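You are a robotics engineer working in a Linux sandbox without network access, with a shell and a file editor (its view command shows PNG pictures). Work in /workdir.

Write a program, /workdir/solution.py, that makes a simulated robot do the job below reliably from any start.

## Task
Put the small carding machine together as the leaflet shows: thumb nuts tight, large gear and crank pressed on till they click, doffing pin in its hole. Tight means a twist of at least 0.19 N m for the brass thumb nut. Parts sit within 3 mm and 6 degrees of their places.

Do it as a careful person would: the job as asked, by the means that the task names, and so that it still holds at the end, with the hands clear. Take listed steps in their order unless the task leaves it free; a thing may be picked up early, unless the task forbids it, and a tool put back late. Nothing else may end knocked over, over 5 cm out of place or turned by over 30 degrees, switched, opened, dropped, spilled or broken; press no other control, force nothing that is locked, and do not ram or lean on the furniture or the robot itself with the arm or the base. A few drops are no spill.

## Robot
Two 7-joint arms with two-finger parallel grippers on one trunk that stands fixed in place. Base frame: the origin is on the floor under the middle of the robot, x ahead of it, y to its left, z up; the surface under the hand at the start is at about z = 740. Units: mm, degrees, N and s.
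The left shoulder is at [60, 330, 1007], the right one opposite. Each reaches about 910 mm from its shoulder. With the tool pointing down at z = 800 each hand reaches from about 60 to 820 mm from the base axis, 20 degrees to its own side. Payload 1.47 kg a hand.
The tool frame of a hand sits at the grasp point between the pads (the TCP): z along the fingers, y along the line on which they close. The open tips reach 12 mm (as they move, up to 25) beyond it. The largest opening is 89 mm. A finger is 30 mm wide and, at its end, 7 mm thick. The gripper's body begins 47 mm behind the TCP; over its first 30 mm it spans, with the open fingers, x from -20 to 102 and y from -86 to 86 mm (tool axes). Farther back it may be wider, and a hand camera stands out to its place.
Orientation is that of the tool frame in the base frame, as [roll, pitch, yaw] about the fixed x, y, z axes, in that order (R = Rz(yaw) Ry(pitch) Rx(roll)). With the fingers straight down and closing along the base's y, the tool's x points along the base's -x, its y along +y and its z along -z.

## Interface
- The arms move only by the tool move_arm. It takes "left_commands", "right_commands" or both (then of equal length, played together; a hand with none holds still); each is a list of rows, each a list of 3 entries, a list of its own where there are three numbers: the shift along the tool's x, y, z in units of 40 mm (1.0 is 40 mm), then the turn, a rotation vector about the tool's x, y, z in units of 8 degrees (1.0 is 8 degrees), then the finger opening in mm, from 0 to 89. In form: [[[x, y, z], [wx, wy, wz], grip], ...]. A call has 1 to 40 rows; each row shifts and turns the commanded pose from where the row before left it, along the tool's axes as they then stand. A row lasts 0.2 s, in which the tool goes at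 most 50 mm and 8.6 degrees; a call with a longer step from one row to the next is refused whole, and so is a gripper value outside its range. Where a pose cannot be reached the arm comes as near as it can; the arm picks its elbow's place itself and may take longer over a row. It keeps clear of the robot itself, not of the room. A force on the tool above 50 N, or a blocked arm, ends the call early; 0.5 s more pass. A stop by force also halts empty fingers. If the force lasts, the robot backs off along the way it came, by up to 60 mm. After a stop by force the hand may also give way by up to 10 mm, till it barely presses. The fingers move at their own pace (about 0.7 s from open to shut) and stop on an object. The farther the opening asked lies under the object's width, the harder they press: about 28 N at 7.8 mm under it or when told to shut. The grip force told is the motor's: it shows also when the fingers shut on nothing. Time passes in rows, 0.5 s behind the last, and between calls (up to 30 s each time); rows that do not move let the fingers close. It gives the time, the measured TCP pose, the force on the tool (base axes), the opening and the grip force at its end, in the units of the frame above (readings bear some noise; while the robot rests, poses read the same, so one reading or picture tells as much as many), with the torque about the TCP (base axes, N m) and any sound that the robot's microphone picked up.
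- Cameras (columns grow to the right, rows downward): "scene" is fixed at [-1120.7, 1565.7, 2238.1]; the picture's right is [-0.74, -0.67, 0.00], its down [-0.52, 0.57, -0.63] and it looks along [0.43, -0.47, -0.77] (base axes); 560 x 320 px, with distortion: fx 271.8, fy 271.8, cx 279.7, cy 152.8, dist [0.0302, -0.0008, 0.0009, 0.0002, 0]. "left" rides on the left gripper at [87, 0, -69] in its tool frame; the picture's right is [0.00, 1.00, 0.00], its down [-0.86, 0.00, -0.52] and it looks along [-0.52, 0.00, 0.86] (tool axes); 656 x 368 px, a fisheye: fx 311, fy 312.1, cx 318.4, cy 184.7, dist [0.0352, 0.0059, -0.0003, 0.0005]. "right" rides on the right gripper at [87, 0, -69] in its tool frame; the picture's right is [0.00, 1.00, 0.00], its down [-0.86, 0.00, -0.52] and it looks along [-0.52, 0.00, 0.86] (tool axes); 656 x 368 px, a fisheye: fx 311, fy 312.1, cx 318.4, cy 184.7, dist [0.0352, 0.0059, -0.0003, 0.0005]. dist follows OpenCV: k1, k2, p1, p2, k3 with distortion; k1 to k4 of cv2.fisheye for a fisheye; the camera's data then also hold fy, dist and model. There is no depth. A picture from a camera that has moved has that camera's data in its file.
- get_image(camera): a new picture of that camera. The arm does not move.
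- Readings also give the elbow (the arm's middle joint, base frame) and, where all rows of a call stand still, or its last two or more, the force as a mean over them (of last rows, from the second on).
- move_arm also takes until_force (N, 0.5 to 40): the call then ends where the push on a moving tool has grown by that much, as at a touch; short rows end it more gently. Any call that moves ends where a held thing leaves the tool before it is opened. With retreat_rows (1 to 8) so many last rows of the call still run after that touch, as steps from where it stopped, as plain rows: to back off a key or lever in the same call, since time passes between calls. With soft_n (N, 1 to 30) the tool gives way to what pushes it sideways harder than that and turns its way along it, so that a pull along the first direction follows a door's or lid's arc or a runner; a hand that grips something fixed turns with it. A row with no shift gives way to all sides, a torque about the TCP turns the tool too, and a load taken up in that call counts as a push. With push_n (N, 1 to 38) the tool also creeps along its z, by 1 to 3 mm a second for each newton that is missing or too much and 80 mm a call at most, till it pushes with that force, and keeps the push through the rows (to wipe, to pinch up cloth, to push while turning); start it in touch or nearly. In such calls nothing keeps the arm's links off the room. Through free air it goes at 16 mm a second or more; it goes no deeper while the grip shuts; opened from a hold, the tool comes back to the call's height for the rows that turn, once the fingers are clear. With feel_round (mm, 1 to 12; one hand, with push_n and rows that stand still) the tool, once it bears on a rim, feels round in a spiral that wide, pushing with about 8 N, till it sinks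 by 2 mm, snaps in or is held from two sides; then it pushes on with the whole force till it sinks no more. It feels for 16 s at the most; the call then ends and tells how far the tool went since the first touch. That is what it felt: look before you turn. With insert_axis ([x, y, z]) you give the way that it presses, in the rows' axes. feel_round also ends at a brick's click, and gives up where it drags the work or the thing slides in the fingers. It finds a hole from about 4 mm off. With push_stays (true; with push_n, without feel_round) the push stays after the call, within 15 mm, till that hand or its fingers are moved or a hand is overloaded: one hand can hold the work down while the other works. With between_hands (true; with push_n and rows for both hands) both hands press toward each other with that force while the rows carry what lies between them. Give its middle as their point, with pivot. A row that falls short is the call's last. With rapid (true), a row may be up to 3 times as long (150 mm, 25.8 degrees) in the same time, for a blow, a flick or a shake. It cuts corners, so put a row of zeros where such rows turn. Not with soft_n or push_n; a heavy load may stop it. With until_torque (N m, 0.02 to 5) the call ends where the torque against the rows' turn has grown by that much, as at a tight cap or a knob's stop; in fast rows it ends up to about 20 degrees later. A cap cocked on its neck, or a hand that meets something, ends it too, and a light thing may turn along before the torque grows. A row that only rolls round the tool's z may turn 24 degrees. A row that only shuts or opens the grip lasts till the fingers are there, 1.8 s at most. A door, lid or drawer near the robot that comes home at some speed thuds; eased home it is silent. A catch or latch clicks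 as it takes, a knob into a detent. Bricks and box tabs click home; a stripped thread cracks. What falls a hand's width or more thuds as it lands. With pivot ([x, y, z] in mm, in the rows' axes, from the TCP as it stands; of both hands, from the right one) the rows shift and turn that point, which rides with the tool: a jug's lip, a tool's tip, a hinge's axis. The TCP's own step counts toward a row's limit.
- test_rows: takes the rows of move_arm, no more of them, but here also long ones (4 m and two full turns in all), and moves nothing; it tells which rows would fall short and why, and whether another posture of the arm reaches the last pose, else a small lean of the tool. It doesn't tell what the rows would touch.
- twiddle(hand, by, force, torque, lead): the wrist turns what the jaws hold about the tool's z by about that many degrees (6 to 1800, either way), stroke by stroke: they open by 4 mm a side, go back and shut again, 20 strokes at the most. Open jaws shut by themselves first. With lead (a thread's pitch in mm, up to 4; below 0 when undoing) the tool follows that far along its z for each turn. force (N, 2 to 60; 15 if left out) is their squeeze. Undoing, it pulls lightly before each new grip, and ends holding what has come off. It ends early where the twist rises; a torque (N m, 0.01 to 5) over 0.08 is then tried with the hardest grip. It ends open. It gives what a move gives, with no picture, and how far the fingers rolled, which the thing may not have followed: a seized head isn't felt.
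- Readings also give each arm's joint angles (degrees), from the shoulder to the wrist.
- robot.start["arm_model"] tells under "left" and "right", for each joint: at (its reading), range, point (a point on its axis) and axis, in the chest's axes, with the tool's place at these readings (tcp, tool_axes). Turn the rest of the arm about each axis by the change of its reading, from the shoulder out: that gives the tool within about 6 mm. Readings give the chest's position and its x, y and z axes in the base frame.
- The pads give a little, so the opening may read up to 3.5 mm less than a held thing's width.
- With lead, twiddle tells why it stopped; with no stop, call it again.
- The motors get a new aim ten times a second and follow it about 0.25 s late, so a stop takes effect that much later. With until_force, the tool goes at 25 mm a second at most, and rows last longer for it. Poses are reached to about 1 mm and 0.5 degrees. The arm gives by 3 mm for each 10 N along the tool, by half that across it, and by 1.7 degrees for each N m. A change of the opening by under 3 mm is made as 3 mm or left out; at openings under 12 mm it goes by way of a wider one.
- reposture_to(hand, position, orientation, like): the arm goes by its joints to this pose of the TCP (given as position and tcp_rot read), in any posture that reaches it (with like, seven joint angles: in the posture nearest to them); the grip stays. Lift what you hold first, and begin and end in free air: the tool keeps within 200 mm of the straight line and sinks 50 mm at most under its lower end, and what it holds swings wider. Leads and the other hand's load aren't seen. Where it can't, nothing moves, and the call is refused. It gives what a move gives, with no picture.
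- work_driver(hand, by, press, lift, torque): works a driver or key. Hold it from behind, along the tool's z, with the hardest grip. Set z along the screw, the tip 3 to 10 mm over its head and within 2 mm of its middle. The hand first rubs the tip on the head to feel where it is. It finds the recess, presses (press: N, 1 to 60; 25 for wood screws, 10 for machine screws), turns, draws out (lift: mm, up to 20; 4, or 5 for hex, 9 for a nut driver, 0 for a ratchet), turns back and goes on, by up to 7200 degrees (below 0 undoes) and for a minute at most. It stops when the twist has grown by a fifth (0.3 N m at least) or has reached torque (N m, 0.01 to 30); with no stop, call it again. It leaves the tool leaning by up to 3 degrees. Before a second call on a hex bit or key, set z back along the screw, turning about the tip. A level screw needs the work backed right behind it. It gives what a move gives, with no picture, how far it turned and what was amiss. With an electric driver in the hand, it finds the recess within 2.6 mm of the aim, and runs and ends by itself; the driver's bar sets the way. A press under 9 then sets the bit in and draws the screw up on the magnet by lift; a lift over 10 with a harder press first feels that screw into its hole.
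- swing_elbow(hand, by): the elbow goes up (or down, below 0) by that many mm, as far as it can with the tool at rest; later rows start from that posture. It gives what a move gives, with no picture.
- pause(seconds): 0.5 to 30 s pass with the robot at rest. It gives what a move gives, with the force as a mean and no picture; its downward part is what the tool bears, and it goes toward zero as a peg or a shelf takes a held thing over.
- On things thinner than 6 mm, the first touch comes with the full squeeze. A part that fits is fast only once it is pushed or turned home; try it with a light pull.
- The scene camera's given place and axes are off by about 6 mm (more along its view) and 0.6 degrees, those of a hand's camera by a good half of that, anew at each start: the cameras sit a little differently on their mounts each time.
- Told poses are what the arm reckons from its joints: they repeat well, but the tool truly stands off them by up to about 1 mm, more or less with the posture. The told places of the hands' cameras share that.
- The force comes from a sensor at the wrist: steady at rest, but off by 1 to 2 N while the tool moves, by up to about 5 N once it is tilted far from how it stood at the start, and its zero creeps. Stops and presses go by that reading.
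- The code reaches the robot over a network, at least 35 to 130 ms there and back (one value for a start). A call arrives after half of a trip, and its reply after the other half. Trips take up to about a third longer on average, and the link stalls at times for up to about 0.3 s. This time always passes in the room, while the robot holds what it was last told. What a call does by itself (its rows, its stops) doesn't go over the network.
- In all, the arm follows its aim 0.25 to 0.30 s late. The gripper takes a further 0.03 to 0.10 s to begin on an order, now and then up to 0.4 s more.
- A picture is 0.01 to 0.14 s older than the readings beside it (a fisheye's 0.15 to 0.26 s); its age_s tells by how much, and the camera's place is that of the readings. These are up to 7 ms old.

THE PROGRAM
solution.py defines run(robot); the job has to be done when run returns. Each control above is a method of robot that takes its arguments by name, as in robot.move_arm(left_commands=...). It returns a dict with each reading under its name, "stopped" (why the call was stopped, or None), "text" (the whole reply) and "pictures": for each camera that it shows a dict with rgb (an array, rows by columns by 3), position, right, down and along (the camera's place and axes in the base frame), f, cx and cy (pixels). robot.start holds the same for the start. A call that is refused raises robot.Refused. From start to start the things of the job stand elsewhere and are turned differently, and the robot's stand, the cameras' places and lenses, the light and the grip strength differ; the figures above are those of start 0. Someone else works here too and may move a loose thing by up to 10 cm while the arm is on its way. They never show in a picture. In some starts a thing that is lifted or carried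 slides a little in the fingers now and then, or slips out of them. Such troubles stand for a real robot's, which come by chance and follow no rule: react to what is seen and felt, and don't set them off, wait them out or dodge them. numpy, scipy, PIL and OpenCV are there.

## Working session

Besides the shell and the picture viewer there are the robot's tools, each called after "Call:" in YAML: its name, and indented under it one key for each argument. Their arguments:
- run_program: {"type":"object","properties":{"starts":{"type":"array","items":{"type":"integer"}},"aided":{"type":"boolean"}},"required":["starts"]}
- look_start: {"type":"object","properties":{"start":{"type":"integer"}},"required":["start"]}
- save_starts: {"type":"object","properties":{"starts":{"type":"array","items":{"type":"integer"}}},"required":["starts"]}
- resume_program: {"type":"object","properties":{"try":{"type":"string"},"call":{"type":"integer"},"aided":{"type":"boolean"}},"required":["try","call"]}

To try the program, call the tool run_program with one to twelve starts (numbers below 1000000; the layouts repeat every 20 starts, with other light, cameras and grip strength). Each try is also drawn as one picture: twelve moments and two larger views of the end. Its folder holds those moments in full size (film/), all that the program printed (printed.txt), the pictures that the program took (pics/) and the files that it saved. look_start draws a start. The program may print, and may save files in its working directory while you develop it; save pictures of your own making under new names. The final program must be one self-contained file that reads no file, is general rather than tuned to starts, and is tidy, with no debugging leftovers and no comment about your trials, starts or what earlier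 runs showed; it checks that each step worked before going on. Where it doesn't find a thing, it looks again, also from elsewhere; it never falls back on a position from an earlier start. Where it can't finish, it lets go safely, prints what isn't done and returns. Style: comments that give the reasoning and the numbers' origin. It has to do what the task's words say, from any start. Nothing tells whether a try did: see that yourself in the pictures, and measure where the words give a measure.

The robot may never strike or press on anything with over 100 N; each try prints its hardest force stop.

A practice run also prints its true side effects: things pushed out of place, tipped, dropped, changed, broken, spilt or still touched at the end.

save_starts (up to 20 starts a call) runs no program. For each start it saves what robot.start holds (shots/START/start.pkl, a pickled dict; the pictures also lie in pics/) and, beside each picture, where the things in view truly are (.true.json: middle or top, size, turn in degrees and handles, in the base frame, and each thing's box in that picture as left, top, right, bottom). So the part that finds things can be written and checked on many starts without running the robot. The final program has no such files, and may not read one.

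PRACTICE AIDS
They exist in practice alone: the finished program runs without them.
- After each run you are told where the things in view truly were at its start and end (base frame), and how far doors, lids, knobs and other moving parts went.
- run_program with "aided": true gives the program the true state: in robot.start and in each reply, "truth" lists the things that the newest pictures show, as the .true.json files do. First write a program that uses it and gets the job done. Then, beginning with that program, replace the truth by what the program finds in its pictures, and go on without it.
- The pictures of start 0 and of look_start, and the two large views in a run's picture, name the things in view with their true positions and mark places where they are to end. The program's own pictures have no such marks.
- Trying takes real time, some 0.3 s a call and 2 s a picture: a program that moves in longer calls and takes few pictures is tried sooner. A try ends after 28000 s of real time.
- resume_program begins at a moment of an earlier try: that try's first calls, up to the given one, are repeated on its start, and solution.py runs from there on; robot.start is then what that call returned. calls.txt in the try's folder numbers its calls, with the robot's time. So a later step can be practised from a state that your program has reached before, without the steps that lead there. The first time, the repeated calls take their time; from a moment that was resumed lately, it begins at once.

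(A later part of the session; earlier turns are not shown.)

```bash
cd /workdir && wc -l src/* && cat src/65_looking.py
```

```text
   123 src/10_geometry.py
   190 src/20_shapes.py
    39 src/25_parts.py
    96 src/27_kinds.py
   261 src/30_pictures.py
   166 src/35_search.py
    38 src/40_room.py
   160 src/45_grasps.py
   198 src/50_arm.py
   497 src/60_bench.py
   184 src/65_looking.py
   440 src/70_job.py
  2392 total
# ----------------------------------------------------------------------------
# Looking: the survey, and closer looks at single things.
# ----------------------------------------------------------------------------

# Views of the left hand, as (x, y, yaw); the right one's are their mirror images. They look from all
# sides, which a camera's calibration needs. Those of a tray are from its middle.
OVERVIEW, OVERVIEW_Z = [(380, 250, 45), (480, 130, 90), (620, 240, 180), (480, 330, 270), (380, 300, 315)], 1130
TRAY_VIEWS = [(-30, 40, 270), (50, 0, 180), (-30, -70, 90), (-70, -20, 40)]
WIDE_HEIGHT, CLOSE_HEIGHT = 210, 70  # of the tool over what is looked at: all of the frame, or one part
TABLE_CORNERS = np.array([(150, -900), (1000, 900)])
GEAR_TRAY = {"drum", "roller", "small gear", "large gear", "crank"}  # packed in the right tray
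LIKELY = 0.75  # the share of a kind's sure worth from which a thing is taken to be there


class Inspector(Bench):
    def visit(self, arm, goal, by_feel=False):
        goals, tight = self.route(arm, goal)
        if by_feel or tight:
            arm.travel(goals, 0.5, until_force=9)
        else:
            heavy = arm.held and arm.load > 2  # near the limit of the pads' friction
            arm.travel(goals, 0.6 if heavy else 1)

    def park(self, arm):
        """High up over its own side, where the other arm can pass below."""
        spot = down(300, 380 * arm.outward, 1250, 180)
        if gap(arm.T, spot)[0] > 10:
            self.visit(arm, spot)

    def engage(self, arm):
        self.park(self.arms[self.arms[0] is arm])

    def view(self, arm, *where):
        self.visit(arm, self.viewpoint(arm, *where))
        return arm.look()

    def views(self, arm, point, height, turns, thing=None):
        """Pictures of a point, with the hand turned by so much from its easiest yaw; the nearest first."""
        easy, pictures = arm.easy_yaw(point), []
        for angle in turns[::-1 if wrap(heading(-arm.T[:3, 0]) - easy) > 0 else 1]:
            pictures.append(self.view(arm, point, easy + angle, height, thing, [picture.eye for picture in pictures]))
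        return pictures

    def overview(self, arm):
        pictures = []
        for x, y, yaw in OVERVIEW:
            arm.reposture(down(x, y * arm.outward, OVERVIEW_Z, yaw * arm.outward))
            arm.rest()
            pictures.append(arm.look())
        arm.reposture(down(360, 330 * arm.outward, OVERVIEW_Z, 180))
        arm.tint = table_tint(pictures)
        for picture in pictures:
            picture.tint = arm.tint
        return pictures

    def survey(self):
        """Find the trays, the frame and the room, calibrate the cameras on them, and find the parts."""
        for arm in self.arms:
            arm.reposture(down(400, 300 * arm.outward, OVERVIEW_Z, 180))
        shots = {arm: self.overview(arm) for arm in self.arms}
        overview = sum(shots.values(), [])
        trays = sorted(search(KINDS["tray"], 2, overview, *TABLE_CORNERS, []), key=lambda tray: -tray.T[1, 3])
        if len(trays) < 2:
            raise Trouble("the trays were not found")
        for arm, tray in zip(self.arms, trays):
            arm.mount = calibrate(shots[arm], [tray], [], 1)
        frames = search(KINDS["frame"], 1, overview, *TABLE_CORNERS, trays)
        if not frames:
            raise Trouble("the frame was not found")
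        self.frame, self.trays, self.things = frames[0], trays, frames + trays
        self.room = Room(overview, self.things)
        for arm, tray in zip(self.arms, trays):
            self.engage(arm)
            shots[arm] += [self.view(arm, self.frame.T[:3, 3], 270 * arm.outward, 270)] + self.tray_views(arm, tray)
            for searches in 1, 0:
                arm.mount = calibrate(shots[arm], [tray, self.frame], self.things, searches)
            self.frame_known_to = arm
        self.find_parts(shots)

    def tray_views(self, arm, tray):
        return [self.view(arm, tray.T[:3, 3] + (x, y * arm.outward, 0), yaw * arm.outward, WIDE_HEIGHT)
                for x, y, yaw in TRAY_VIEWS]

    def find_parts(self, shots):
        """Find all loose parts anew in each arm's pictures: round the tray they were packed in, else anywhere."""
        self.things = [thing for thing in self.things if thing.seat is not None or thing in (self.frame, *self.trays)]
        for everywhere in False, True:
            for name, kind in KINDS.items():
                count = kind.count - sum(thing.kind is kind for thing in self.things)
                if count:
                    side = name in GEAR_TRAY
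                    pictures, middle = shots[self.arms[side]], self.trays[side].T[:2, 3]
                    where = (sum(shots.values(), []), self.room.low, self.room.high) if everywhere else (
                        pictures, middle - 260, middle + 260)
                    self.things += [thing for thing in search(kind, count, *where, self.things)
                                    if thing.worth > LIKELY * kind.sure]

    def survey_again(self, kind):
        """Look everywhere once more, for want of a thing of this kind."""
        shots = {}
        for arm, tray in zip(self.arms, self.trays):
            self.engage(arm)
            self.visit(arm, down(400, 300 * arm.outward, OVERVIEW_Z, 180))
            shots[arm] = (self.overview(arm) + self.views(arm, self.frame.T[:3, 3], WIDE_HEIGHT, (-85, 85))
                          + self.tray_views(arm, tray))
        self.fit_frame(self.arms[1], shots[self.arms[1]])
        self.find_parts(shots)
        if not self.loose(kind.name):
            found = ransack(kind, sum(shots.values(), []), self.room.low, self.room.high, self.things)
            self.things += [thing for thing in found if thing.worth > LIKELY * kind.sure]
        for thing in self.loose(kind.name):
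            thing.upset = True

    def fit_frame(self, arm, pictures):
        """Fit the frame where it was; else search it round there, and at last allow for its lying on
        something. What is built in hides part of it, and so tells its two ends apart. Tells whether it was found."""
        def fit_from(T, slack):
            self.move_frame(T)
            for _ in range(2):
                self.move_frame(fit(FRAME, frame.T, pictures, np.array(slack), others=others))
            return worth(frame.kind, frame.T, pictures, others), frame.T

        frame, others, before, flat = self.frame, self.others(self.frame), self.frame.T, (5, 5, 0, 0, 0, 2)
        best = fit_from(before, flat)
        guessed = candidates(frame.kind, np.eye(4), pictures, before[:2, 3] - 150, before[:2, 3] + 150, self.trays, [0])
        for _ in range(30):
            if best[0] < frame.kind.sure + 0.04 and (guess := next(guessed, None)):
                best = max(best, fit_from(guess.T, flat), key=lambda pair: pair[0])
        frame.worth, T = best if best[0] > frame.kind.sure else fit_from(best[1], (5, 5, 6, 2, 2, 2))
        found = frame.worth > frame.kind.sure
        self.move_frame(T if found else before)
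        self.frame_known_to = arm if found else None
        return found

    def sight_frame(self, arm):
        """The arms' told poses differ by up to 2 mm, so each finds the frame for itself. Opposite
        views cancel what error is left in the camera's place."""
        if self.frame_known_to is not arm:
            self.engage(arm)
            pictures = self.views(arm, self.frame.T[:3, 3], WIDE_HEIGHT, (-85, 85))
            if not self.fit_frame(arm, pictures) and not self.fit_frame(
                    arm, pictures + self.views(arm, self.frame.T[:3, 3], 330, (-110, 0, 110))):
                raise Trouble("the frame was not found")

    def refit(self, thing, pictures, around=0):
        """Fit a loose thing where it was; if that is in doubt, search it so far round there. Tells
        whether it was found."""
        def plain():
            return any(best.worth > kind.sure and angle_between(best.T[2, :3], kind.rests[0][2, :3]) < 15
                       for best in found)

        kind, others, middle = thing.kind, self.others(thing), thing.middle[:2]
        T = settle(kind, thing.T, pictures, others)
        found = [Thing(kind.shape, T, kind, worth(kind, T, pictures, others))]
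        if around:
            where = pictures, middle - around, middle + around, others
            found *= possible(found[0], others)
            if not plain():
                found = search(kind, 1, *where, found)
            if thing.upset or not plain():
                found = ransack(kind, *where, found)
        if not found or found[0].worth < LIKELY * kind.sure:
            return False
        thing.T, thing.worth = kind.levelled(found[0].T), found[0].worth
        return True

    def look_round(self, arm, thing):
        """Seek a thing that has been moved or has fallen; tells whether it was found."""
        self.sight_frame(arm)
        thing.upset = True
        pictures = self.views(arm, thing.middle * (1, 1, 0) + TABLE * Z, WIDE_HEIGHT, (-100, 0, 100))
        return self.refit(thing, pictures, 170)

    def examine(self, arm, thing):
        """Close pictures that show a thing where it is now known to lie; none if it is gone."""
        for _ in range(2):
            middle = thing.middle
            height = CLOSE_HEIGHT + thing.top - middle[2] + 0.3 * thing.shape.radius
            pictures = self.views(arm, middle, height, (-35, 35), thing)
            if self.refit(thing, pictures, 30):
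                return pictures
            if not self.look_round(arm, thing):
                break
        return None
```

```bash
cd /workdir && sed -n 1,420p src/70_job.py
```

```text
# ----------------------------------------------------------------------------
# The job.
# ----------------------------------------------------------------------------

ATTEMPTS = 20  # for each step, counting the moves that only lay a part anew
REPEATS = 5  # of one and the same trouble
SEATED = 2.0  # mm short of its seat at which a part counts as home; the task allows 3
# The same for a nut, which is only 2 mm higher on its stud's tip, and for parts yet to be pressed over a catch.
HOME = {"nut": 1.2, **dict.fromkeys(CLICKING, 6)}
TIGHT = 0.25  # N m: a third over what the task asks, and within what the fingers' friction gives
# Offsets along the frame's x and y at which a part that meets an edge is tried again: across the
# walls while it is still high, and all round once it is low enough for its grooves or studs.
LOW = 14
HIGH_HOPS = np.array([(0, y) for y in (0.5, -0.5, 1.5, -1.5, 2.7, -2.7, 4, -4)])
LOW_HOPS = np.array([(r * np.cos(a), r * np.sin(a))
                     for r, n in ((1.1, 6), (2.1, 10)) for a in np.arange(n) * 2 * np.pi / n])


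class Assembler(Inspector):
    placed = None  # the part that is in its seat but not yet checked, and the move that brought it
    bracing = False

    def close_on(self, arm, thing, grasp):
        """From the standoff, go gently to a grasp and close the fingers on the thing."""
        T = thing.T @ grasp.T
        thing.upset = True
        arm.go(T @ shift(0, 0, -22), 12)
        if arm.creep(T, 5, 4) and gap(arm.T, T)[0] > 2:
            raise Trouble(f"the fingers met something on their way to the {thing.kind.name}")
        # The pads centre the thing between them; along them, it stays where it lay.
        x, _, z = (inverse(arm.T) @ T)[:3, 3]
        arm.jaws(0)
        if not -3.5 - grasp.give * grasp.width < arm.width - grasp.width < 3 or arm.width < 1:
            raise Trouble(f"the fingers did not close on the {thing.kind.name}")
        arm.held, arm.grasp, arm.origin, arm.way_out = thing, grasp, arm.T, Z
        arm.hold = shift(x, 0, z) @ inverse(grasp.T if grasp.square is None else grasp.square)

    def let_go(self, arm):
        arm.held = None
        arm.jaws(release_width(arm.grasp))
        arm.back_off(-STANDOFF * arm.T[:3, 2])

    def together(self, paths, **options):
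        """Move hands at once, each through its poses; gives the reason if they were stopped."""
        rows = {f"{arm.side}_commands": arm.rows_through(poses) for arm, poses in paths.items()}
        reply = self.robot.move_arm(**rows, **options)
        for arm in paths:
            arm.read(reply)
        return reply["stopped"]

    def carry_frame(self, places, force):
        """Both hands make the frame's own moves from wherever they are, so they don't work against each other."""
        for first in range(0, len(places) - 1, 40):
            start, *rest = places[first:first + 41]
            paths = {arm: [F @ inverse(start) @ arm.T for F in rest] for arm in self.arms}
            stopped = self.together(paths, until_force=force)
            if stopped:
                raise Trouble(f"the frame did not get through: {stopped}")

    def lower_frame(self):
        flat = standing(*self.frame.T[:2, 3], TABLE, heading(self.frame.T[:3, 0]))
        drops = {arm: (arm.T - flat @ inverse(arm.hold))[2, 3] + 1.5 for arm in self.arms if arm.held}
        self.together({arm: [moved(arm.T, -Z * drop * k / 10) for k in range(1, 11)] for arm, drop in drops.items()},
                      until_force=18)
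        for arm in drops:
            self.let_go(arm)
        self.move_frame(flat)

    def place_frame(self):
        """Bring the frame to where it is built on. It weighs 18 N, which is more than one hand may carry."""
        def stands_at(goal):
            return np.less(gap(goal, self.frame.T), (12, FRAME_PLAY)).all() and self.frame.T[2, 3] < TABLE + 1.5

        self.sight_frame(self.frame_known_to or self.arms[0])
        goal = self.frame_place()
        if stands_at(goal):
            return True
        path, pair = self.plan_carry(goal)
        for arm in self.arms:
            self.park(arm)
        for arm, grasp in zip(self.arms, pair):
            arm.grip = grasp.width + FRAME_SPARE
            self.visit(arm, self.frame.T @ grasp.T @ shift(0, 0, -60))
            self.check_frame(arm.look())
        self.frame_known_to, start = None, self.frame.T
        for arm, grasp in zip(self.arms, pair):
            self.close_on(arm, self.frame, grasp)
        self.carry_frame([between(start, path[0], k / 8) for k in range(9)], 25)
        self.carry_frame(path, 18)
        self.lower_frame()
        self.sight_frame(self.arms[0])
        return stands_at(goal)

    def check_frame(self, picture):
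        """In place, half of its edges or more are borne out; chance does so for a third."""
        others = self.others(self.frame)
        if picture.shows_enough(self.frame, others) and agreement(FRAME, self.frame.T, [picture], others, 2.5) < 0.36:
            self.frame_known_to = None
            raise Trouble("the frame is not where it was")

    def choose(self, seat):
        """The loose part that is easiest to bring to this seat, and the arm for it."""
        if not self.loose(seat.name):
            self.survey_again(KINDS[seat.name])
        if not self.loose(seat.name):
            raise Trouble(f"no {seat.name} was found")
        plans = {thing: self.plan_direct(thing, seat) for thing in self.loose(seat.name)}
        thing = min(plans, key=lambda thing: plans[thing][1] - 5 * thing.worth)
        move, cost = plans[thing]
        return thing, move.arm if cost < REGRASP_COST + 3 else self.arms[int(thing.middle[1] < 0)]

    def drag(self, thing):
        """The pads grip better than the table does. Aimed 2.5 mm below their first touch, they press with some 8 N."""
        arm, T, by = self.plan_drag(thing)
        self.engage(arm)
        self.tried.append((arm, T))
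        arm.grip, thing.upset = 0, True
        self.visit(arm, moved(T, 30 * Z))
        if arm.creep(moved(T, -8 * Z), 3, 2):
            start = moved(arm.T, -2.5 * Z)
            arm.play(arm.rows_through([start, *arm.path(start, moved(start, by), 5, 2)]), until_force=18)
            thing.T = moved(thing.T, (arm.T - start)[:3, 3] * (1, 1, 0))
        arm.creep(moved(arm.T, 30 * Z), 10, 5)
        self.frame_known_to = None

    def fetch(self, seat):
        """Pick up a part for this seat; gives the move that it is held for, or none if it could only be shifted."""
        thing, arm = self.choose(seat)
        for _ in range(3):
            self.sight_frame(arm)
            pictures = self.examine(arm, thing)
            if not pictures:
                self.things.remove(thing)
                raise Trouble(f"the {seat.name} is gone")
            move = self.plan_next(thing, seat)[0] or self.plan_rescue(thing)
            if move is None:
                self.drag(thing)
                return None
            if move.arm is arm:
                break
            arm = move.arm
        else:
            self.sight_frame(arm)
            pictures = []
        before = thing.T
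        self.tried.append((arm, thing.T @ move.grasp.T))
        arm.grip = move.opening
        self.visit(arm, thing.T @ move.grasp.T @ shift(0, 0, -STANDOFF))
        picture = arm.look()
        others = self.others(thing)
        # From this close a mm makes 2.5 pixels; a part that is gone leaves a worth of about 0.15.
        if (not self.refit(thing, pictures + [picture]) or thing.kind.deviation(thing.T, before)[0] > 4
                or picture.shows_enough(thing, others) and worth(thing.kind, thing.T, [picture], others, 2.5) < 0.25):
            raise Trouble(f"the {seat.name} is not where it was")
        unladen = arm.force[2]
        self.close_on(arm, thing, move.grasp)
        if arm.creep(moved(arm.T, 35 * Z), 15, 3):
            arm.check_grip()
            raise Trouble(f"the {seat.name} is stuck")
        arm.load, arm.snapped = np.clip(unladen - arm.force[2], 0, 5), False
        return move

    def check_hold(self, arm):
        """Look how the part sits in the fingers; gives the picture. It can turn about the closing line and
        slide along the pads as well, but the more a fit has of that, the more clearly better it has to be."""
        thing, picture = arm.held, arm.look()
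        pivot = arm.T @ shift(0, 0, finger_tip(arm.width) - 5)
        fits = [fit(thing.shape, thing.T, [picture], np.array([slide, 0.2, slide, 0.2, swivel, 0.2]), pivot,
                    searches=int(swivel > 1)) for slide, swivel in ((0.5, 0.4), (0.5, 6), (3, 5))]
        scores = [agreement(thing.shape, T, [picture], within=2) for T in fits]
        if max(scores) < 0.42:
            raise Trouble(f"the {thing.kind.name} has shifted in the fingers")
        thing.T = fits[np.argmax(np.subtract(scores, (0, 0.06, 0.12)))]
        arm.hold = inverse(arm.T) @ thing.T
        picture.blinds.append(Thing(thing.shape, thing.T))
        return picture

    def lay_down(self, move):
        arm, thing, T = move.arm, move.arm.held, move.goal @ move.grasp.put
        self.visit(arm, moved(T, 35 * Z))
        arm.creep(moved(T, -5 * Z), 3 + arm.load)
        self.let_go(arm)
        thing.T = move.goal

    def put_back(self, arm):
        """The part may have swung round in the fingers, so all the way is gone by feel."""
        arm.creep(moved(arm.T, 40 * arm.way_out), 15, 5)
        arm.check_grip()
        arm.way_out, goal = Z, arm.origin
        self.visit(arm, moved(goal, Z * max(35, (arm.T - goal)[2, 3])), by_feel=True)
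        arm.creep(moved(goal, -10 * Z), 4 + arm.load, 5)
        arm.check_grip()
        self.let_go(arm)

    def brace(self, seat):
        """Set the left fingers against the far wall, as nearly in line with the push as there is room.
        Without any, the frame's own weight has to hold it."""
        def further(option):
            T, opening, touching = option
            return (self.strain(left, T) + tightness(self.hand_room(left, T, opening, self.things))
                    + tightness(self.hand_room(left, touching, opening, self.others(self.frame)) + 2))

        left, F = self.arms[0], self.frame.T
        option, _ = cheapest([
            (abs(aside) / 15 + (99 - y) / 4 + abs(opening - 50) / 20 + (z > 90),
             (F @ down(seat.T[0, 3] + aside, y, z, yaw), opening, F @ down(seat.T[0, 3] + aside, 85, z, yaw)))
            for aside in (0, -15, 15, -40, 40, -65, 65) for y in (99, 91) for z in (88.5, 102)
            for opening in (50, 35, 75, 15) for yaw in (90, -90)], further)
        if option:
            T, left.grip, _ = option
            self.visit(left, moved(T, 30 * Z))
            self.bracing = True
            if left.creep(T, 4, 4) or not left.creep(moved(T, -20 * F[:3, 1]), 3, 1.5):
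                raise Trouble("the frame is not where it was")

    def unbrace(self):
        """The left arm gives under the push, so the frame may have slid by some mm."""
        left, self.frame_known_to = self.arms[0], None
        if self.bracing:
            self.bracing = False
            left.back_off(6 * self.frame.T[:3, 1])
            left.creep(moved(left.T, 60 * Z), 10, 5)
            self.park(left)

    def feel_in(self, arm, seat):
        way, start = self.frame.T[:3, :3] @ seat.way, arm.T
        arm.play(arm.still(3), push_n=seat.push, feel_round=3, insert_axis=(-way @ arm.T[:3, :3]).tolist())
        # The frame slides only under some 10 N.
        if np.linalg.norm(np.cross((arm.T - start)[:3, 3], way)) > 2.5 and seat.push >= 10:
            self.frame_known_to = None

    def insert(self, seat, move):
        """Bring the held part to its seat, as far as it is to be brought in the fingers."""
        arm = move.arm
        local, lead = inverse(self.frame.T) @ move.goal, seat.lead - seat.stop
        way = self.frame.T[:3, :3] @ seat.way
        home = HOME.get(seat.name, SEATED)

        def tool(out, x=0, y=0):
            return moved(self.frame.T @ shift(x, y) @ local, way * out) @ inverse(arm.hold)

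        def short():
            return (arm.T - tool(0))[:3, 3] @ way

        def press(*hop):
            """Till a part is low, nothing should take its weight."""
            if short() < LOW + 6 or not arm.creep(tool(LOW - 2, *hop), 3.5, 2):
                arm.creep(tool(-1.5, *hop), 4 + arm.load * way[2], 2)

        def hop_about(hops, low, high):
            """Gives the hop that was tried last, if any."""
            last = np.zeros(2)
            for hop in hops:
                if low < short() < high:
                    arm.go(tool(short() + 3, *hop), 1.5)
                    press(*hop)
                    last = hop
            return last

        self.visit(arm, tool(lead + HOVER))
        arm.way_out = way
        for _ in range(2):
            self.check_frame(self.check_hold(arm))
            if not self.allows(arm, arm.posture(tool(0)), 1) or self.hand_room(
                    arm, tool(0), release_width(arm.grasp), self.others(arm.held)) < -3:
                raise Trouble(f"the {seat.name} has shifted in the fingers")
            arm.go(tool(lead + 6), 6)
            press()
            if seat.name == "pin":  # it is so long that it would swivel in the fingers rather than slide on its tip
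                hop_about(LOW_HOPS, home, lead + 4)
            if not seat.push:
                hop_about(LOW_HOPS + hop_about(HIGH_HOPS, LOW, lead + 4), SEATED, min(LOW, lead + 4))
            elif home < short() < lead + 4 or seat.name in CLICKING:
                touched = short()
                self.feel_in(arm, seat)
                if home < short() < touched - 2 and not arm.empty:  # it has found its hole, but sticks in it
                    self.feel_in(arm, seat._replace(push=seat.push + 6))
            arm.check_grip()
            if short() <= home:
                if seat.name == "pan":  # drawn against the end board, its front is clear of the lip
                    arm.creep(tool(0, -6), 3, 1)
                    arm.creep(moved(arm.T, -way * (seat.stop + 1.5)), 4 + arm.load, 1.5)
                arm.held.seat, self.placed = pose(-seat.way * seat.stop) @ local, (arm.held, move)
                return
            arm.back_off(way * (lead + HOVER - short()))
            if self.frame_known_to is None:
                break
        raise Trouble(f"the {seat.name} did not go in")

    def tighten(self, arm):
        """The thread's pitch is 1 mm, a nut takes some six turns, and a call's 20 strokes make over two."""
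        arm.held = None
        for _ in range(4):
            stopped = arm.read(arm.robot.twiddle(hand=arm.side, by=1800, lead=1.0, torque=TIGHT))
            arm.grip = arm.width
            if stopped:
                break
        arm.back_off(-STANDOFF * arm.T[:3, 2])
        return "torque asked" in (stopped or "")

    def press_home(self, arm, thing):
        """The pads' friction may not carry the whole push, so press on the hub's end with the shut fingers.
        A push fit takes up to 35 N."""
        axis, face = thing.T[:3, 2], apply(thing.T, (0, 0, thing.shape.holes[:, 3].max()))
        arm.jaws(0)
        edge = apply(arm.T, (15 * np.sign(-axis @ arm.T[:3, 0]), 0, finger_tip(0)))
        T = moved(arm.T, face - edge)
        arm.go(moved(T, 10 * axis), 6)
        arm.creep(moved(T, -15 * axis), 4, 2)
        arm.play(arm.still(8), push_n=38)
        if not arm.snapped:
            arm.back_off(10 * axis)
            arm.creep(moved(arm.T, -45 * axis), 40, 1.5)
        arm.back_off(45 * axis)

    def fasten(self, seat):
        """Finish with the part that the fingers hold in its seat."""
        thing, (arm, *_) = self.placed
        self.frame_known_to = None  # it stands loose, and may have been shoved
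        if seat.name == "nut":
            thing.fast = self.tighten(arm)
            return
        self.let_go(arm)
        if seat.name in CLICKING and not arm.snapped:
            self.press_home(arm, thing)
        thing.fast = arm.snapped or seat.name not in CLICKING
        if seat.way[1]:
            self.unbrace()

    def take_hold_again(self, seat):
        thing, move = self.placed
        if seat.way[1]:
            self.brace(seat)
        move.arm.grip = release_width(move.grasp) + 2
        self.visit(move.arm, thing.T @ move.grasp.T @ shift(0, 0, -STANDOFF))
        self.close_on(move.arm, thing, move.grasp)
        if seat.push:
            self.feel_in(move.arm, seat)

    def inspect(self, seat):
        """Look at the placed part; tells whether it is home and fast. It was felt to be in its seat, so a
        fit elsewhere has to be clearly better. A part that is not even on its way in is a loose thing again."""
        thing, (arm, *_) = self.placed
        self.sight_frame(arm)
        kind, others, way = thing.kind, self.others(thing), self.frame.T[:3, :3] @ seat.way
        thing.T = self.frame.T @ thing.seat
        pictures = self.views(arm, thing.middle, CLOSE_HEIGHT + 0.5 * kind.shape.radius + 20, (-35, 35), thing)
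        if seat.name == "crank":  # it swings with the drum
            thing.T = fit(CRANK, thing.T, pictures, np.array([0, 0, 0, 0, 0, 12]), thing.T, others)
            thing.seat = inverse(self.frame.T) @ thing.T
        near = fit(kind.shape, thing.T, pictures, np.array([0.7, 0.7, 0.5, 0.5, 0.5, 0.5]), others=others, searches=0)
        far = settle(kind, thing.T, pictures, others)
        worths = [worth(kind, T, pictures, others) for T in (near, far)]
        found = far if worths[1] > worths[0] + 0.08 else near
        out = (apply(found, kind.shape.middle) - thing.middle) @ way
        in_line = max(worths) > 0.15 and np.less(kind.deviation(found, moved(thing.T, out * way)), (4.5, 8)).all()
        if in_line and out < 2.5 and thing.fast:
            self.placed = None
            return True
        if in_line and seat.push:
            thing.T = moved(thing.T, max(out, 0) * way)
            return False
        thing.T, thing.seat, self.placed = found, None, None
        raise Trouble(f"the {seat.name} does not sit right")

    def build(self, seat):
        """One try at a step; tells whether it is done."""
        if self.placed is None:
            move = self.fetch(seat)
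            if move is None:
                return False
            if not move.grasp.final:
                self.lay_down(move)
                return False
            if seat.way[1]:
                self.brace(seat)
            self.insert(seat, move)
        elif self.inspect(seat):
            return True
        else:
            self.take_hold_again(seat)
        self.fasten(seat)
        return self.inspect(seat)

    def recover(self):
        """Put back what the hands still hold, draw them clear, and look for what has slipped out."""
        self.unbrace()
        slipped = []
        for arm in self.arms:
            if arm.held and (arm.empty or arm.held.seat is not None):
                slipped += [(arm, arm.held)] * (arm.held is not self.frame and arm.held.seat is None)
                arm.held = None
        if any(arm.held is self.frame for arm in self.arms):
            self.lower_frame()
        for arm in self.arms:
            if arm.held:
                self.put_back(arm)
            elif self.travel_room(arm, arm.T) < TRAVEL_ROOM:
                arm.jaws(max(arm.grip, arm.width + 6, 12))
                arm.creep(arm.T @ shift(0, 0, -STANDOFF), 10, 5)
        for arm, thing in slipped:
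            thing.T = standing(*thing.middle[:2], TABLE) @ thing.kind.rests[0]
            if not self.look_round(arm, thing):
                self.things.remove(thing)

    def attempt(self, step):
        """Try a step till it is done."""
        troubles, troubled, self.tried = collections.Counter(), False, []
        for _ in range(ATTEMPTS):
            try:
                if troubled:
                    self.recover()
                troubled = False
                if step():
                    return
            except (Trouble, self.robot.Refused) as trouble:
                troubles[str(trouble)] += 1
                if troubles[str(trouble)] == REPEATS:
                    raise
                print(f"Trying again, as {trouble}.")
```

```bash
cd /workdir && sed -n 420,445p src/70_job.py; cat src/35_search.py; cat src/27_kinds.py
```

```text
                print(f"Trying again, as {trouble}.")
                troubled = True
        raise Trouble("it was tried too often")


def run(robot):
    job = Assembler(robot)
    steps = [("frame", job.place_frame)] + [(seat.name, functools.partial(job.build, seat)) for seat in SEATS]
    try:
        job.survey()
        while steps:
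            job.attempt(steps[0][1])
            steps.pop(0)
        print("The carding machine is put together.")
    except (Trouble, robot.Refused) as trouble:
        print(f"Stopped, as {trouble}. Not done: {', '.join(name for name, _ in steps)}.")
    with contextlib.suppress(Trouble, robot.Refused):
        job.recover()
    for arm in job.arms:
        with contextlib.suppress(Trouble, robot.Refused):
            job.park(arm)
# ----------------------------------------------------------------------------
# Searching for things: their paint in a plan view gives guesses, their edges decide.
# ----------------------------------------------------------------------------

CHANCE = 0.3  # the share of edge points that a wrong pose finds borne out in a busy picture
FALL_FLOORS = (3, 28, 53, 85)  # heights at which what falls may stay: table or tray, bars, pan, walls


def bare_table(pictures, grid):
    """From 0 to 1, whether some picture shows the table's green at each point of the grid."""
    return np.minimum(sum(p.shows_of(grid) * p.sample(p.project(grid), p.looks_like(GREEN)) for p in pictures), 1)


def stencil(shape, T, cell, blur):
    """Weights for a plan view, about the shape's middle: plus on its outline from above, minus on a
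    band round it that starts beyond the view's blur."""
    half = int((shape.radius + 2 * blur + 6) / cell) + 1
    grid = plan_grid((-half * cell,) * 2, ((half + 0.5) * cell,) * 2, cell, -500) + apply(T, shape.middle)
    covered = shape.hides(apply(inverse(T), grid.reshape(-1, 3)), apply(inverse(T), 1e6 * Z)).reshape(grid.shape[:2])
    away = cv2.distanceTransform(np.uint8(~covered), cv2.DIST_L2, 3) * cell
    band = (away > blur) & (away < 2 * blur + 2 + cell)
    return np.float32(covered / covered.sum() - band / band.sum())


def guesses(kind, rest, pictures, low, high, others, floors):
    """Likely poses of a thing that lies in this way between the corners low and high, the best first."""
    cell = np.clip(kind.painted.radius / 25, 2, 5)
    weights = stencil(kind.painted, rest, cell, 3 if kind.paint else 12)
    heights = apply(rest, kind.painted.skin)[:, 2]
    around = (kind.period or 1) if abs(rest[2, 2]) > 0.99 else 360
    found = []
    for floor in TABLE + np.array(floors):
        if kind.paint:  # upper faces are lit and show the paint best
            grid = plan_grid(low, high, cell, floor + 0.75 * heights.max() + 0.25 * heights.min())
            view = np.float32(plan_view(pictures, kind.paint, grid, others))
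            for other in others:
                view[other.shape.distance(apply(inverse(other.T), grid.reshape(-1, 3))).reshape(view.shape) < 2] = 0
        else:
            grid = plan_grid(low, high, cell, floor)
            view = np.float32(1 - bare_table(pictures, grid))
        # Steps of yaw that move the thing's ends by 8 mm leave less than the edge fit can make up.
        for yaw in np.linspace(0, around, int(np.radians(around) * kind.shape.radius / 8) + 1, endpoint=False):
            spin = cv2.getRotationMatrix2D((len(weights) // 2,) * 2, yaw, 1)
            score = cv2.filter2D(view, -1, cv2.warpAffine(weights, spin, weights.shape),
                                 borderType=cv2.BORDER_REPLICATE)
            peaks = (score == cv2.dilate(score, np.ones((9, 9)))) & (score > max(0.02, 0.2 * score.max()))
            found += [(value, x, y, floor, yaw) for value, (x, y, _) in zip(score[peaks], grid[peaks])]
    centred = moved(rest, -apply(rest, kind.painted.middle) * (1, 1, 0))
    return (standing(*guess[1:]) @ centred for guess in sorted(found, reverse=True))


def best_views(pictures, point, others, count):
    """The pictures that show a point from nearest."""
    seeing = [p for p in pictures if p.inside(p.project(point), 15) and p.shows(point[None], others)[0]]
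    return sorted(seeing, key=lambda p: np.linalg.norm(p.eye - point))[:count]


def paint_share(kind, T, pictures, others=()):
    """How much of what the thing would show of its painted part has that paint."""
    found = [np.zeros(1)]
    for picture in pictures:
        points = apply(T, kind.painted.skin[::1 + len(kind.painted.skin) // 300])
        points = points[picture.shows(points, [Thing(kind.shape, T), *others])]
        if len(points):
            found.append(picture.sample(picture.project(points)[None], picture.looks_like(kind.paint))[0])
    return np.concatenate(found).mean()


def worth(kind, T, pictures, others, within=1):
    """How well the pictures bear out this pose, by its edges and its paint. A small part in full view
    shows about 100 edge points; a glimpse of a few may match by chance."""
    edges = agreement(kind.shape, T, pictures, others, within, least=min(45 * len(pictures), 100))
    if kind.telling:
        edges = 0.7 * edges + 0.3 * agreement(kind.telling, T, pictures, [*others, Thing(kind.painted, T)], within)
    return edges * (0.5 + 0.5 * paint_share(kind, T, pictures, others)) if kind.paint else edges


def settle(kind, T, pictures, others):
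    """Fit a thing from a rough guess: paint tells least along a thing's length, and a turn may
    move its ends by some 6 mm. Trays and the frame stand flat on the table."""
    size = kind.shape.high - kind.shape.low
    turns = np.minimum(np.degrees(12 / np.sqrt(size @ size - size ** 2)), 15)
    slack = np.r_[3 + 0.06 * size, turns] if kind.paint else np.r_[5, 5, 0, 0, 0, turns[2]]
    pivot = T @ pose(kind.shape.middle)
    found = fit(kind.shape, T, pictures, slack, pivot, others)
    # Views from one side leave the depth loose. A fit that has sunk into the table or a tray went astray.
    trays = [other for other in others if other.shape is TRAY]
    if min(apply(found, kind.shape.skin)[:, 2].min() - TABLE, clearance(kind.shape, found, trays, 0)) < -2:
        return max(found, fit(kind.shape, T, pictures, slack / 4, pivot, others),
                   key=lambda T: worth(kind, T, pictures, others) - 0.1 * (T is found))
    return found


def fitted(kind, T, pictures, others):
    """A thing fitted from a guess. What one picture alone shows may be any other thing at another depth."""
    views = best_views(pictures, apply(T, kind.shape.middle), (), 4 if kind.paint else 6)
    T = settle(kind, T, views, others)
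    return Thing(kind.shape, T, kind, worth(kind, T, views, others) * min(1, 0.3 + 0.35 * len(views)))


def candidates(kind, rest, pictures, low, high, others, floors):
    """Things fitted from the best guesses, as far as these differ."""
    tried = []
    for T in guesses(kind, rest, pictures, low, high, others, floors):
        if not any(np.less(kind.deviation(T, U), (10, np.degrees(13 / kind.shape.radius))).all() for U in tried):
            tried.append(T)
            yield fitted(kind, T, pictures, others)


def overlaps(thing, other):
    """Heights are what a fit tells least well, so a thing may seem to sink further into a tray."""
    return (clearance(thing.shape, thing.T, [other], 0) < (-5 if other.shape is TRAY else -3)
            or np.mean(other.shape.distance(apply(inverse(other.T) @ thing.T, thing.shape.skin[::5])) < 1) > 0.45)


def possible(thing, others):
    """Whether a thing can be where it seems: not in the air (chocks, which have no shapes here, hold
    a part less than 9 mm up), a post or pin not upright without a hole, and in no other thing, but for
    loose ones so small that it would have pushed them aside."""
    holders = [other for other in others if other.shape in (RACK, RAIL)]
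    if thing.shape in (POST, PIN) and abs(thing.T[2, 2]) > 0.98 and clearance(thing.shape, thing.T, holders) > 2:
        return False
    height = min(apply(thing.T, thing.shape.skin)[:, 2].min() - TABLE, clearance(thing.shape, thing.T, others))
    return height < 9 and not any(overlaps(thing, other) for other in others
                                  if other.seat is not None or other.shape.radius > 0.5 * thing.shape.radius)


def search(kind, count, pictures, low, high, others, known=()):
    """So many things of a kind, as far as there are any between the corners low and high: those
    that the pictures bear out best and that lie neither in each other nor in the others. The known
    ones compete too."""
    def preference(thing):
        # A plain underside matches the outline as well as the top does, so it has to win clearly.
        return thing.worth * (1.15 if angle_between(thing.T[2, :3], kind.rests[0][2, :3]) < 60 else 1)

    pool, found = list(known), list(known)
    for rest in kind.rests:
        things = candidates(kind, rest, pictures, low, high, others, kind.floors)
        for tries, new in enumerate(itertools.islice(things, 28 + 4 * count)):
            if possible(new, others):
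                pool.append(new)
            found = []
            for thing in sorted(pool, key=preference, reverse=True):
                if len(found) < count and all(np.linalg.norm((thing.middle - other.middle)[:2]) > 12
                                              and not overlaps(thing, other) for other in found):
                    found.append(thing)
            if tries > 2 + count and len(found) == count and all(thing.worth > kind.sure for thing in found):
                return found
    return found


def ransack(kind, pictures, low, high, others, known=()):
    """A list of the likeliest thing, if any, where it may lie in any way and on anything. Here the count
    of edge points that are borne out beyond chance decides, as a pose with few edges in view easily gets
    a good share. The guesses are rough, so the best fits are improved on."""
    @functools.cache
    def evidence(thing):
        views = best_views(pictures, thing.middle, (), 4)
        return ((matches(kind.shape, thing.T, views, others) - CHANCE).sum()
                * (0.5 + paint_share(kind, thing.T, views, others)))

    pool = [thing for rest in kind.attitudes
            for thing in itertools.islice(candidates(kind, rest, pictures, low, high, others, FALL_FLOORS), 5)]
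    for _ in range(3):
        pool += [fitted(kind, thing.T, pictures, others) for thing in sorted(pool, key=evidence)[-10:]]
    return sorted((thing for thing in [*known, *pool] if possible(thing, others)), key=evidence)[-1:]
# A surface's ranges of hue (degrees: 0 is red, 90 yellow), saturation and lightness (natural logs
# of channel ratios), after the cast of camera and light is taken out by the table's colour.
Paint = collections.namedtuple("Paint", "hue saturation lightness")
ANY_HUE = (-180, 180)
GREEN = Paint((115, 150), (0.08, 0.2), (-0.6, 0.4))
BRONZE = Paint((45, 63), (0.4, 1.7), (-1.3, 0.4))
BRASS = Paint((69, 95), (0.25, 1.5), (-0.9, 1))
WOOD = Paint((50, 65), (0.25, 0.9), (-0.9, 0.5))
BROWN = Paint((30, 46), (0.18, 0.55), (-1.2, 0.1))
ORANGE = Paint((38, 62), (0.7, 2.2), (-1.3, 0.4))
RUST_TO_WOOD = Paint((29, 62), (0.35, 0.85), (-0.9, 0.4))
RED = Paint((10, 26), (0.45, 1.3), (-1.3, 0.3))
WHITE = Paint(ANY_HUE, (0, 0.1), (0.3, 2))
SLATE = Paint(ANY_HUE, (0, 0.08), (-1, -0.27))
BLACK = Paint(ANY_HUE, (0, 0.4), (-2.5, -0.8))


class Kind:
    """A kind of thing. count: how many there are; sure: a worth in pictures that wrong poses don't
    reach; paint: what it is sought by, and painted the piece that bears it; telling: the piece that
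    shows which way round it lies; rests: the ways it can lie, the usual one first; floors: the heights
    it can lie at (table, a tray's floor, its rim or chocks); period: the turn about z after which it
    looks the same (0 if round); flips: whether it does so upside down; lean: a tilt from which it
    safely falls back into its rest, some two thirds of the one at which it would topple."""

    def __init__(self, name, count, shape, sure, paint=None, painted=None, telling=None, rests=(),
                 floors=(0, 6, 13), period=360, flips=False, lean=0):
        self.name, self.count, self.shape = name, count, shape
        self.sure, self.floors, self.period = sure, floors, period
        self.paint, self.painted, self.telling, self.lean = paint, painted or shape, telling, lean
        self.rests = [self.grounded(R) for R in rests or [np.eye(4)]]
        # Posts and pin stand only in their rack.
        self.flat_rests = [R for R in self.rests[name in ("post", "pin"):] if np.abs(R[2, :3]).max() > 0.99]
        self.sides = [np.eye(4)] + [pose(shape.middle) @ turn(X, 180) @ pose(-shape.middle)] * flips
        step = period or (360 if name == "drum" else 15)  # the drum has to keep its weight on the pads' faces
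        self.twins = [turn(Z, angle) @ side for angle in range(0, 360, step) for side in self.sides]

    def grounded(self, R):
        return moved(R, -Z * apply(R, self.shape.skin)[:, 2].min())

    def attitudes(self):
        """All ways to lie, about 22 degrees apart: what has fallen may lean on anything."""
        found = list(self.rests)
        for tilt, yaw in itertools.product(np.arange(0, 181, 22.5), np.arange(0, self.period or 1, 22.5)):
            R = turn(X, tilt) @ turn(Z, yaw)
            if all(angle_between(R[2, :3], (U @ S)[2, :3]) > 15 for U in found for S in self.twins):
                found.append(self.grounded(R))
        return found

    def deviation(self, A, B):
        """Distance and angle between two poses, leaving out turns that change nothing."""
        distance = np.linalg.norm(apply(A, self.shape.middle) - apply(B, self.shape.middle))
        if self.period:
            return distance, min(gap(A @ S, B)[1] for S in self.twins)
        return distance, min(angle_between((A @ S)[:3, 2], B[:3, 2]) for S in self.sides)

    def levelled(self, T):
        """T laid flat, if it is as near to that as a fit can tell; and a round thing with its x level."""
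        if not self.period and abs(T[2, 2]) < 0.99:
            T = T @ turn(Z, heading(T[2, :3]) - 90)
        middle = pose(apply(T, self.shape.middle))
        ups = [(R @ S)[2, :3] for R in self.flat_rests for S in self.twins] if self.period else [
            np.sign(T[2, 2]) * Z, unit(T[2, :3] * (1, 1, 0))]
        up = T[:3, :3] @ max(ups, key=lambda up: up @ T[2, :3])
        tilt = angle_between(up, Z)
        if tilt > 5 or np.radians(tilt) * self.shape.radius > 1.5:
            return T
        return middle @ swing(up, Z) @ inverse(middle) @ T


def tipped(axis, *angles):
    return [turn(axis, angle) for angle in angles]


def rod(radius, z0, z1, x=0):
    return Shape(rods=[(x, 0, radius, z0, z1)], step=1.5)


KINDS = {kind.name: kind for kind in [
    Kind("tray", 2, TRAY, 0.42, floors=[0], period=180),
    Kind("frame", 1, FRAME, 0.5, floors=[0]),
    Kind("drum", 1, DRUM, 0.47, RUST_TO_WOOD, rod(49.5, -45, 45), rod(3.8, 82, 108), tipped(X, 90, 32), [6], 0),
    Kind("large gear", 1, LARGE_GEAR, 0.5, ORANGE, rests=tipped(X, 0, 180), period=0, lean=30),
    Kind("small gear", 1, SMALL_GEAR, 0.55, ORANGE, rests=tipped(X, 0, 180, 132, 25, 90), period=0, lean=55),
    Kind("roller", 1, ROLLER, 0.42, SLATE, rod(18, -45, 45), rod(3.8, 81, 93), tipped(X, 90), [6], 0),
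    Kind("crank", 1, CRANK, 0.5, WOOD, rod(8, 10, 55, 52), rests=tipped(X, 0, 90, -90), floors=[4], lean=10),
    Kind("pan", 1, PAN, 0.5, WHITE, Shape(PAN.boxes[:1]), lean=30),
    Kind("brush", 1, BRUSH, 0.55, WHITE, Shape(BRUSH.boxes[:1]), rests=tipped(Y, 0, 90, 180), period=180, lean=40),
    Kind("rail", 2, RAIL, 0.53, BROWN, rests=tipped(X, 0, 25, 90), period=180, flips=True, lean=40),
    Kind("rack", 1, RACK, 0.52, WOOD, floors=[6], period=180),
    Kind("pin", 1, PIN, 0.42, RED, rod(7.5, 58, 118), rests=tipped(X, 0, 90), floors=[5], period=0),
    Kind("post", 2, POST, 0.45, BLACK, rod(6.9, 10.5, 60), rests=tipped(X, 0, 90), floors=[20, 3], period=0,
         flips=True),
    Kind("nut", 4, NUT, 0.57, BRASS, rests=tipped(X, 0, 25, 50, 90, 180), floors=[0, 6], period=0),
    Kind("block", 4, BLOCK, 0.49, BRONZE, rests=tipped(X, 0, 90, 180) + tipped(Y, 90), floors=[0, 6], period=180)]}
```

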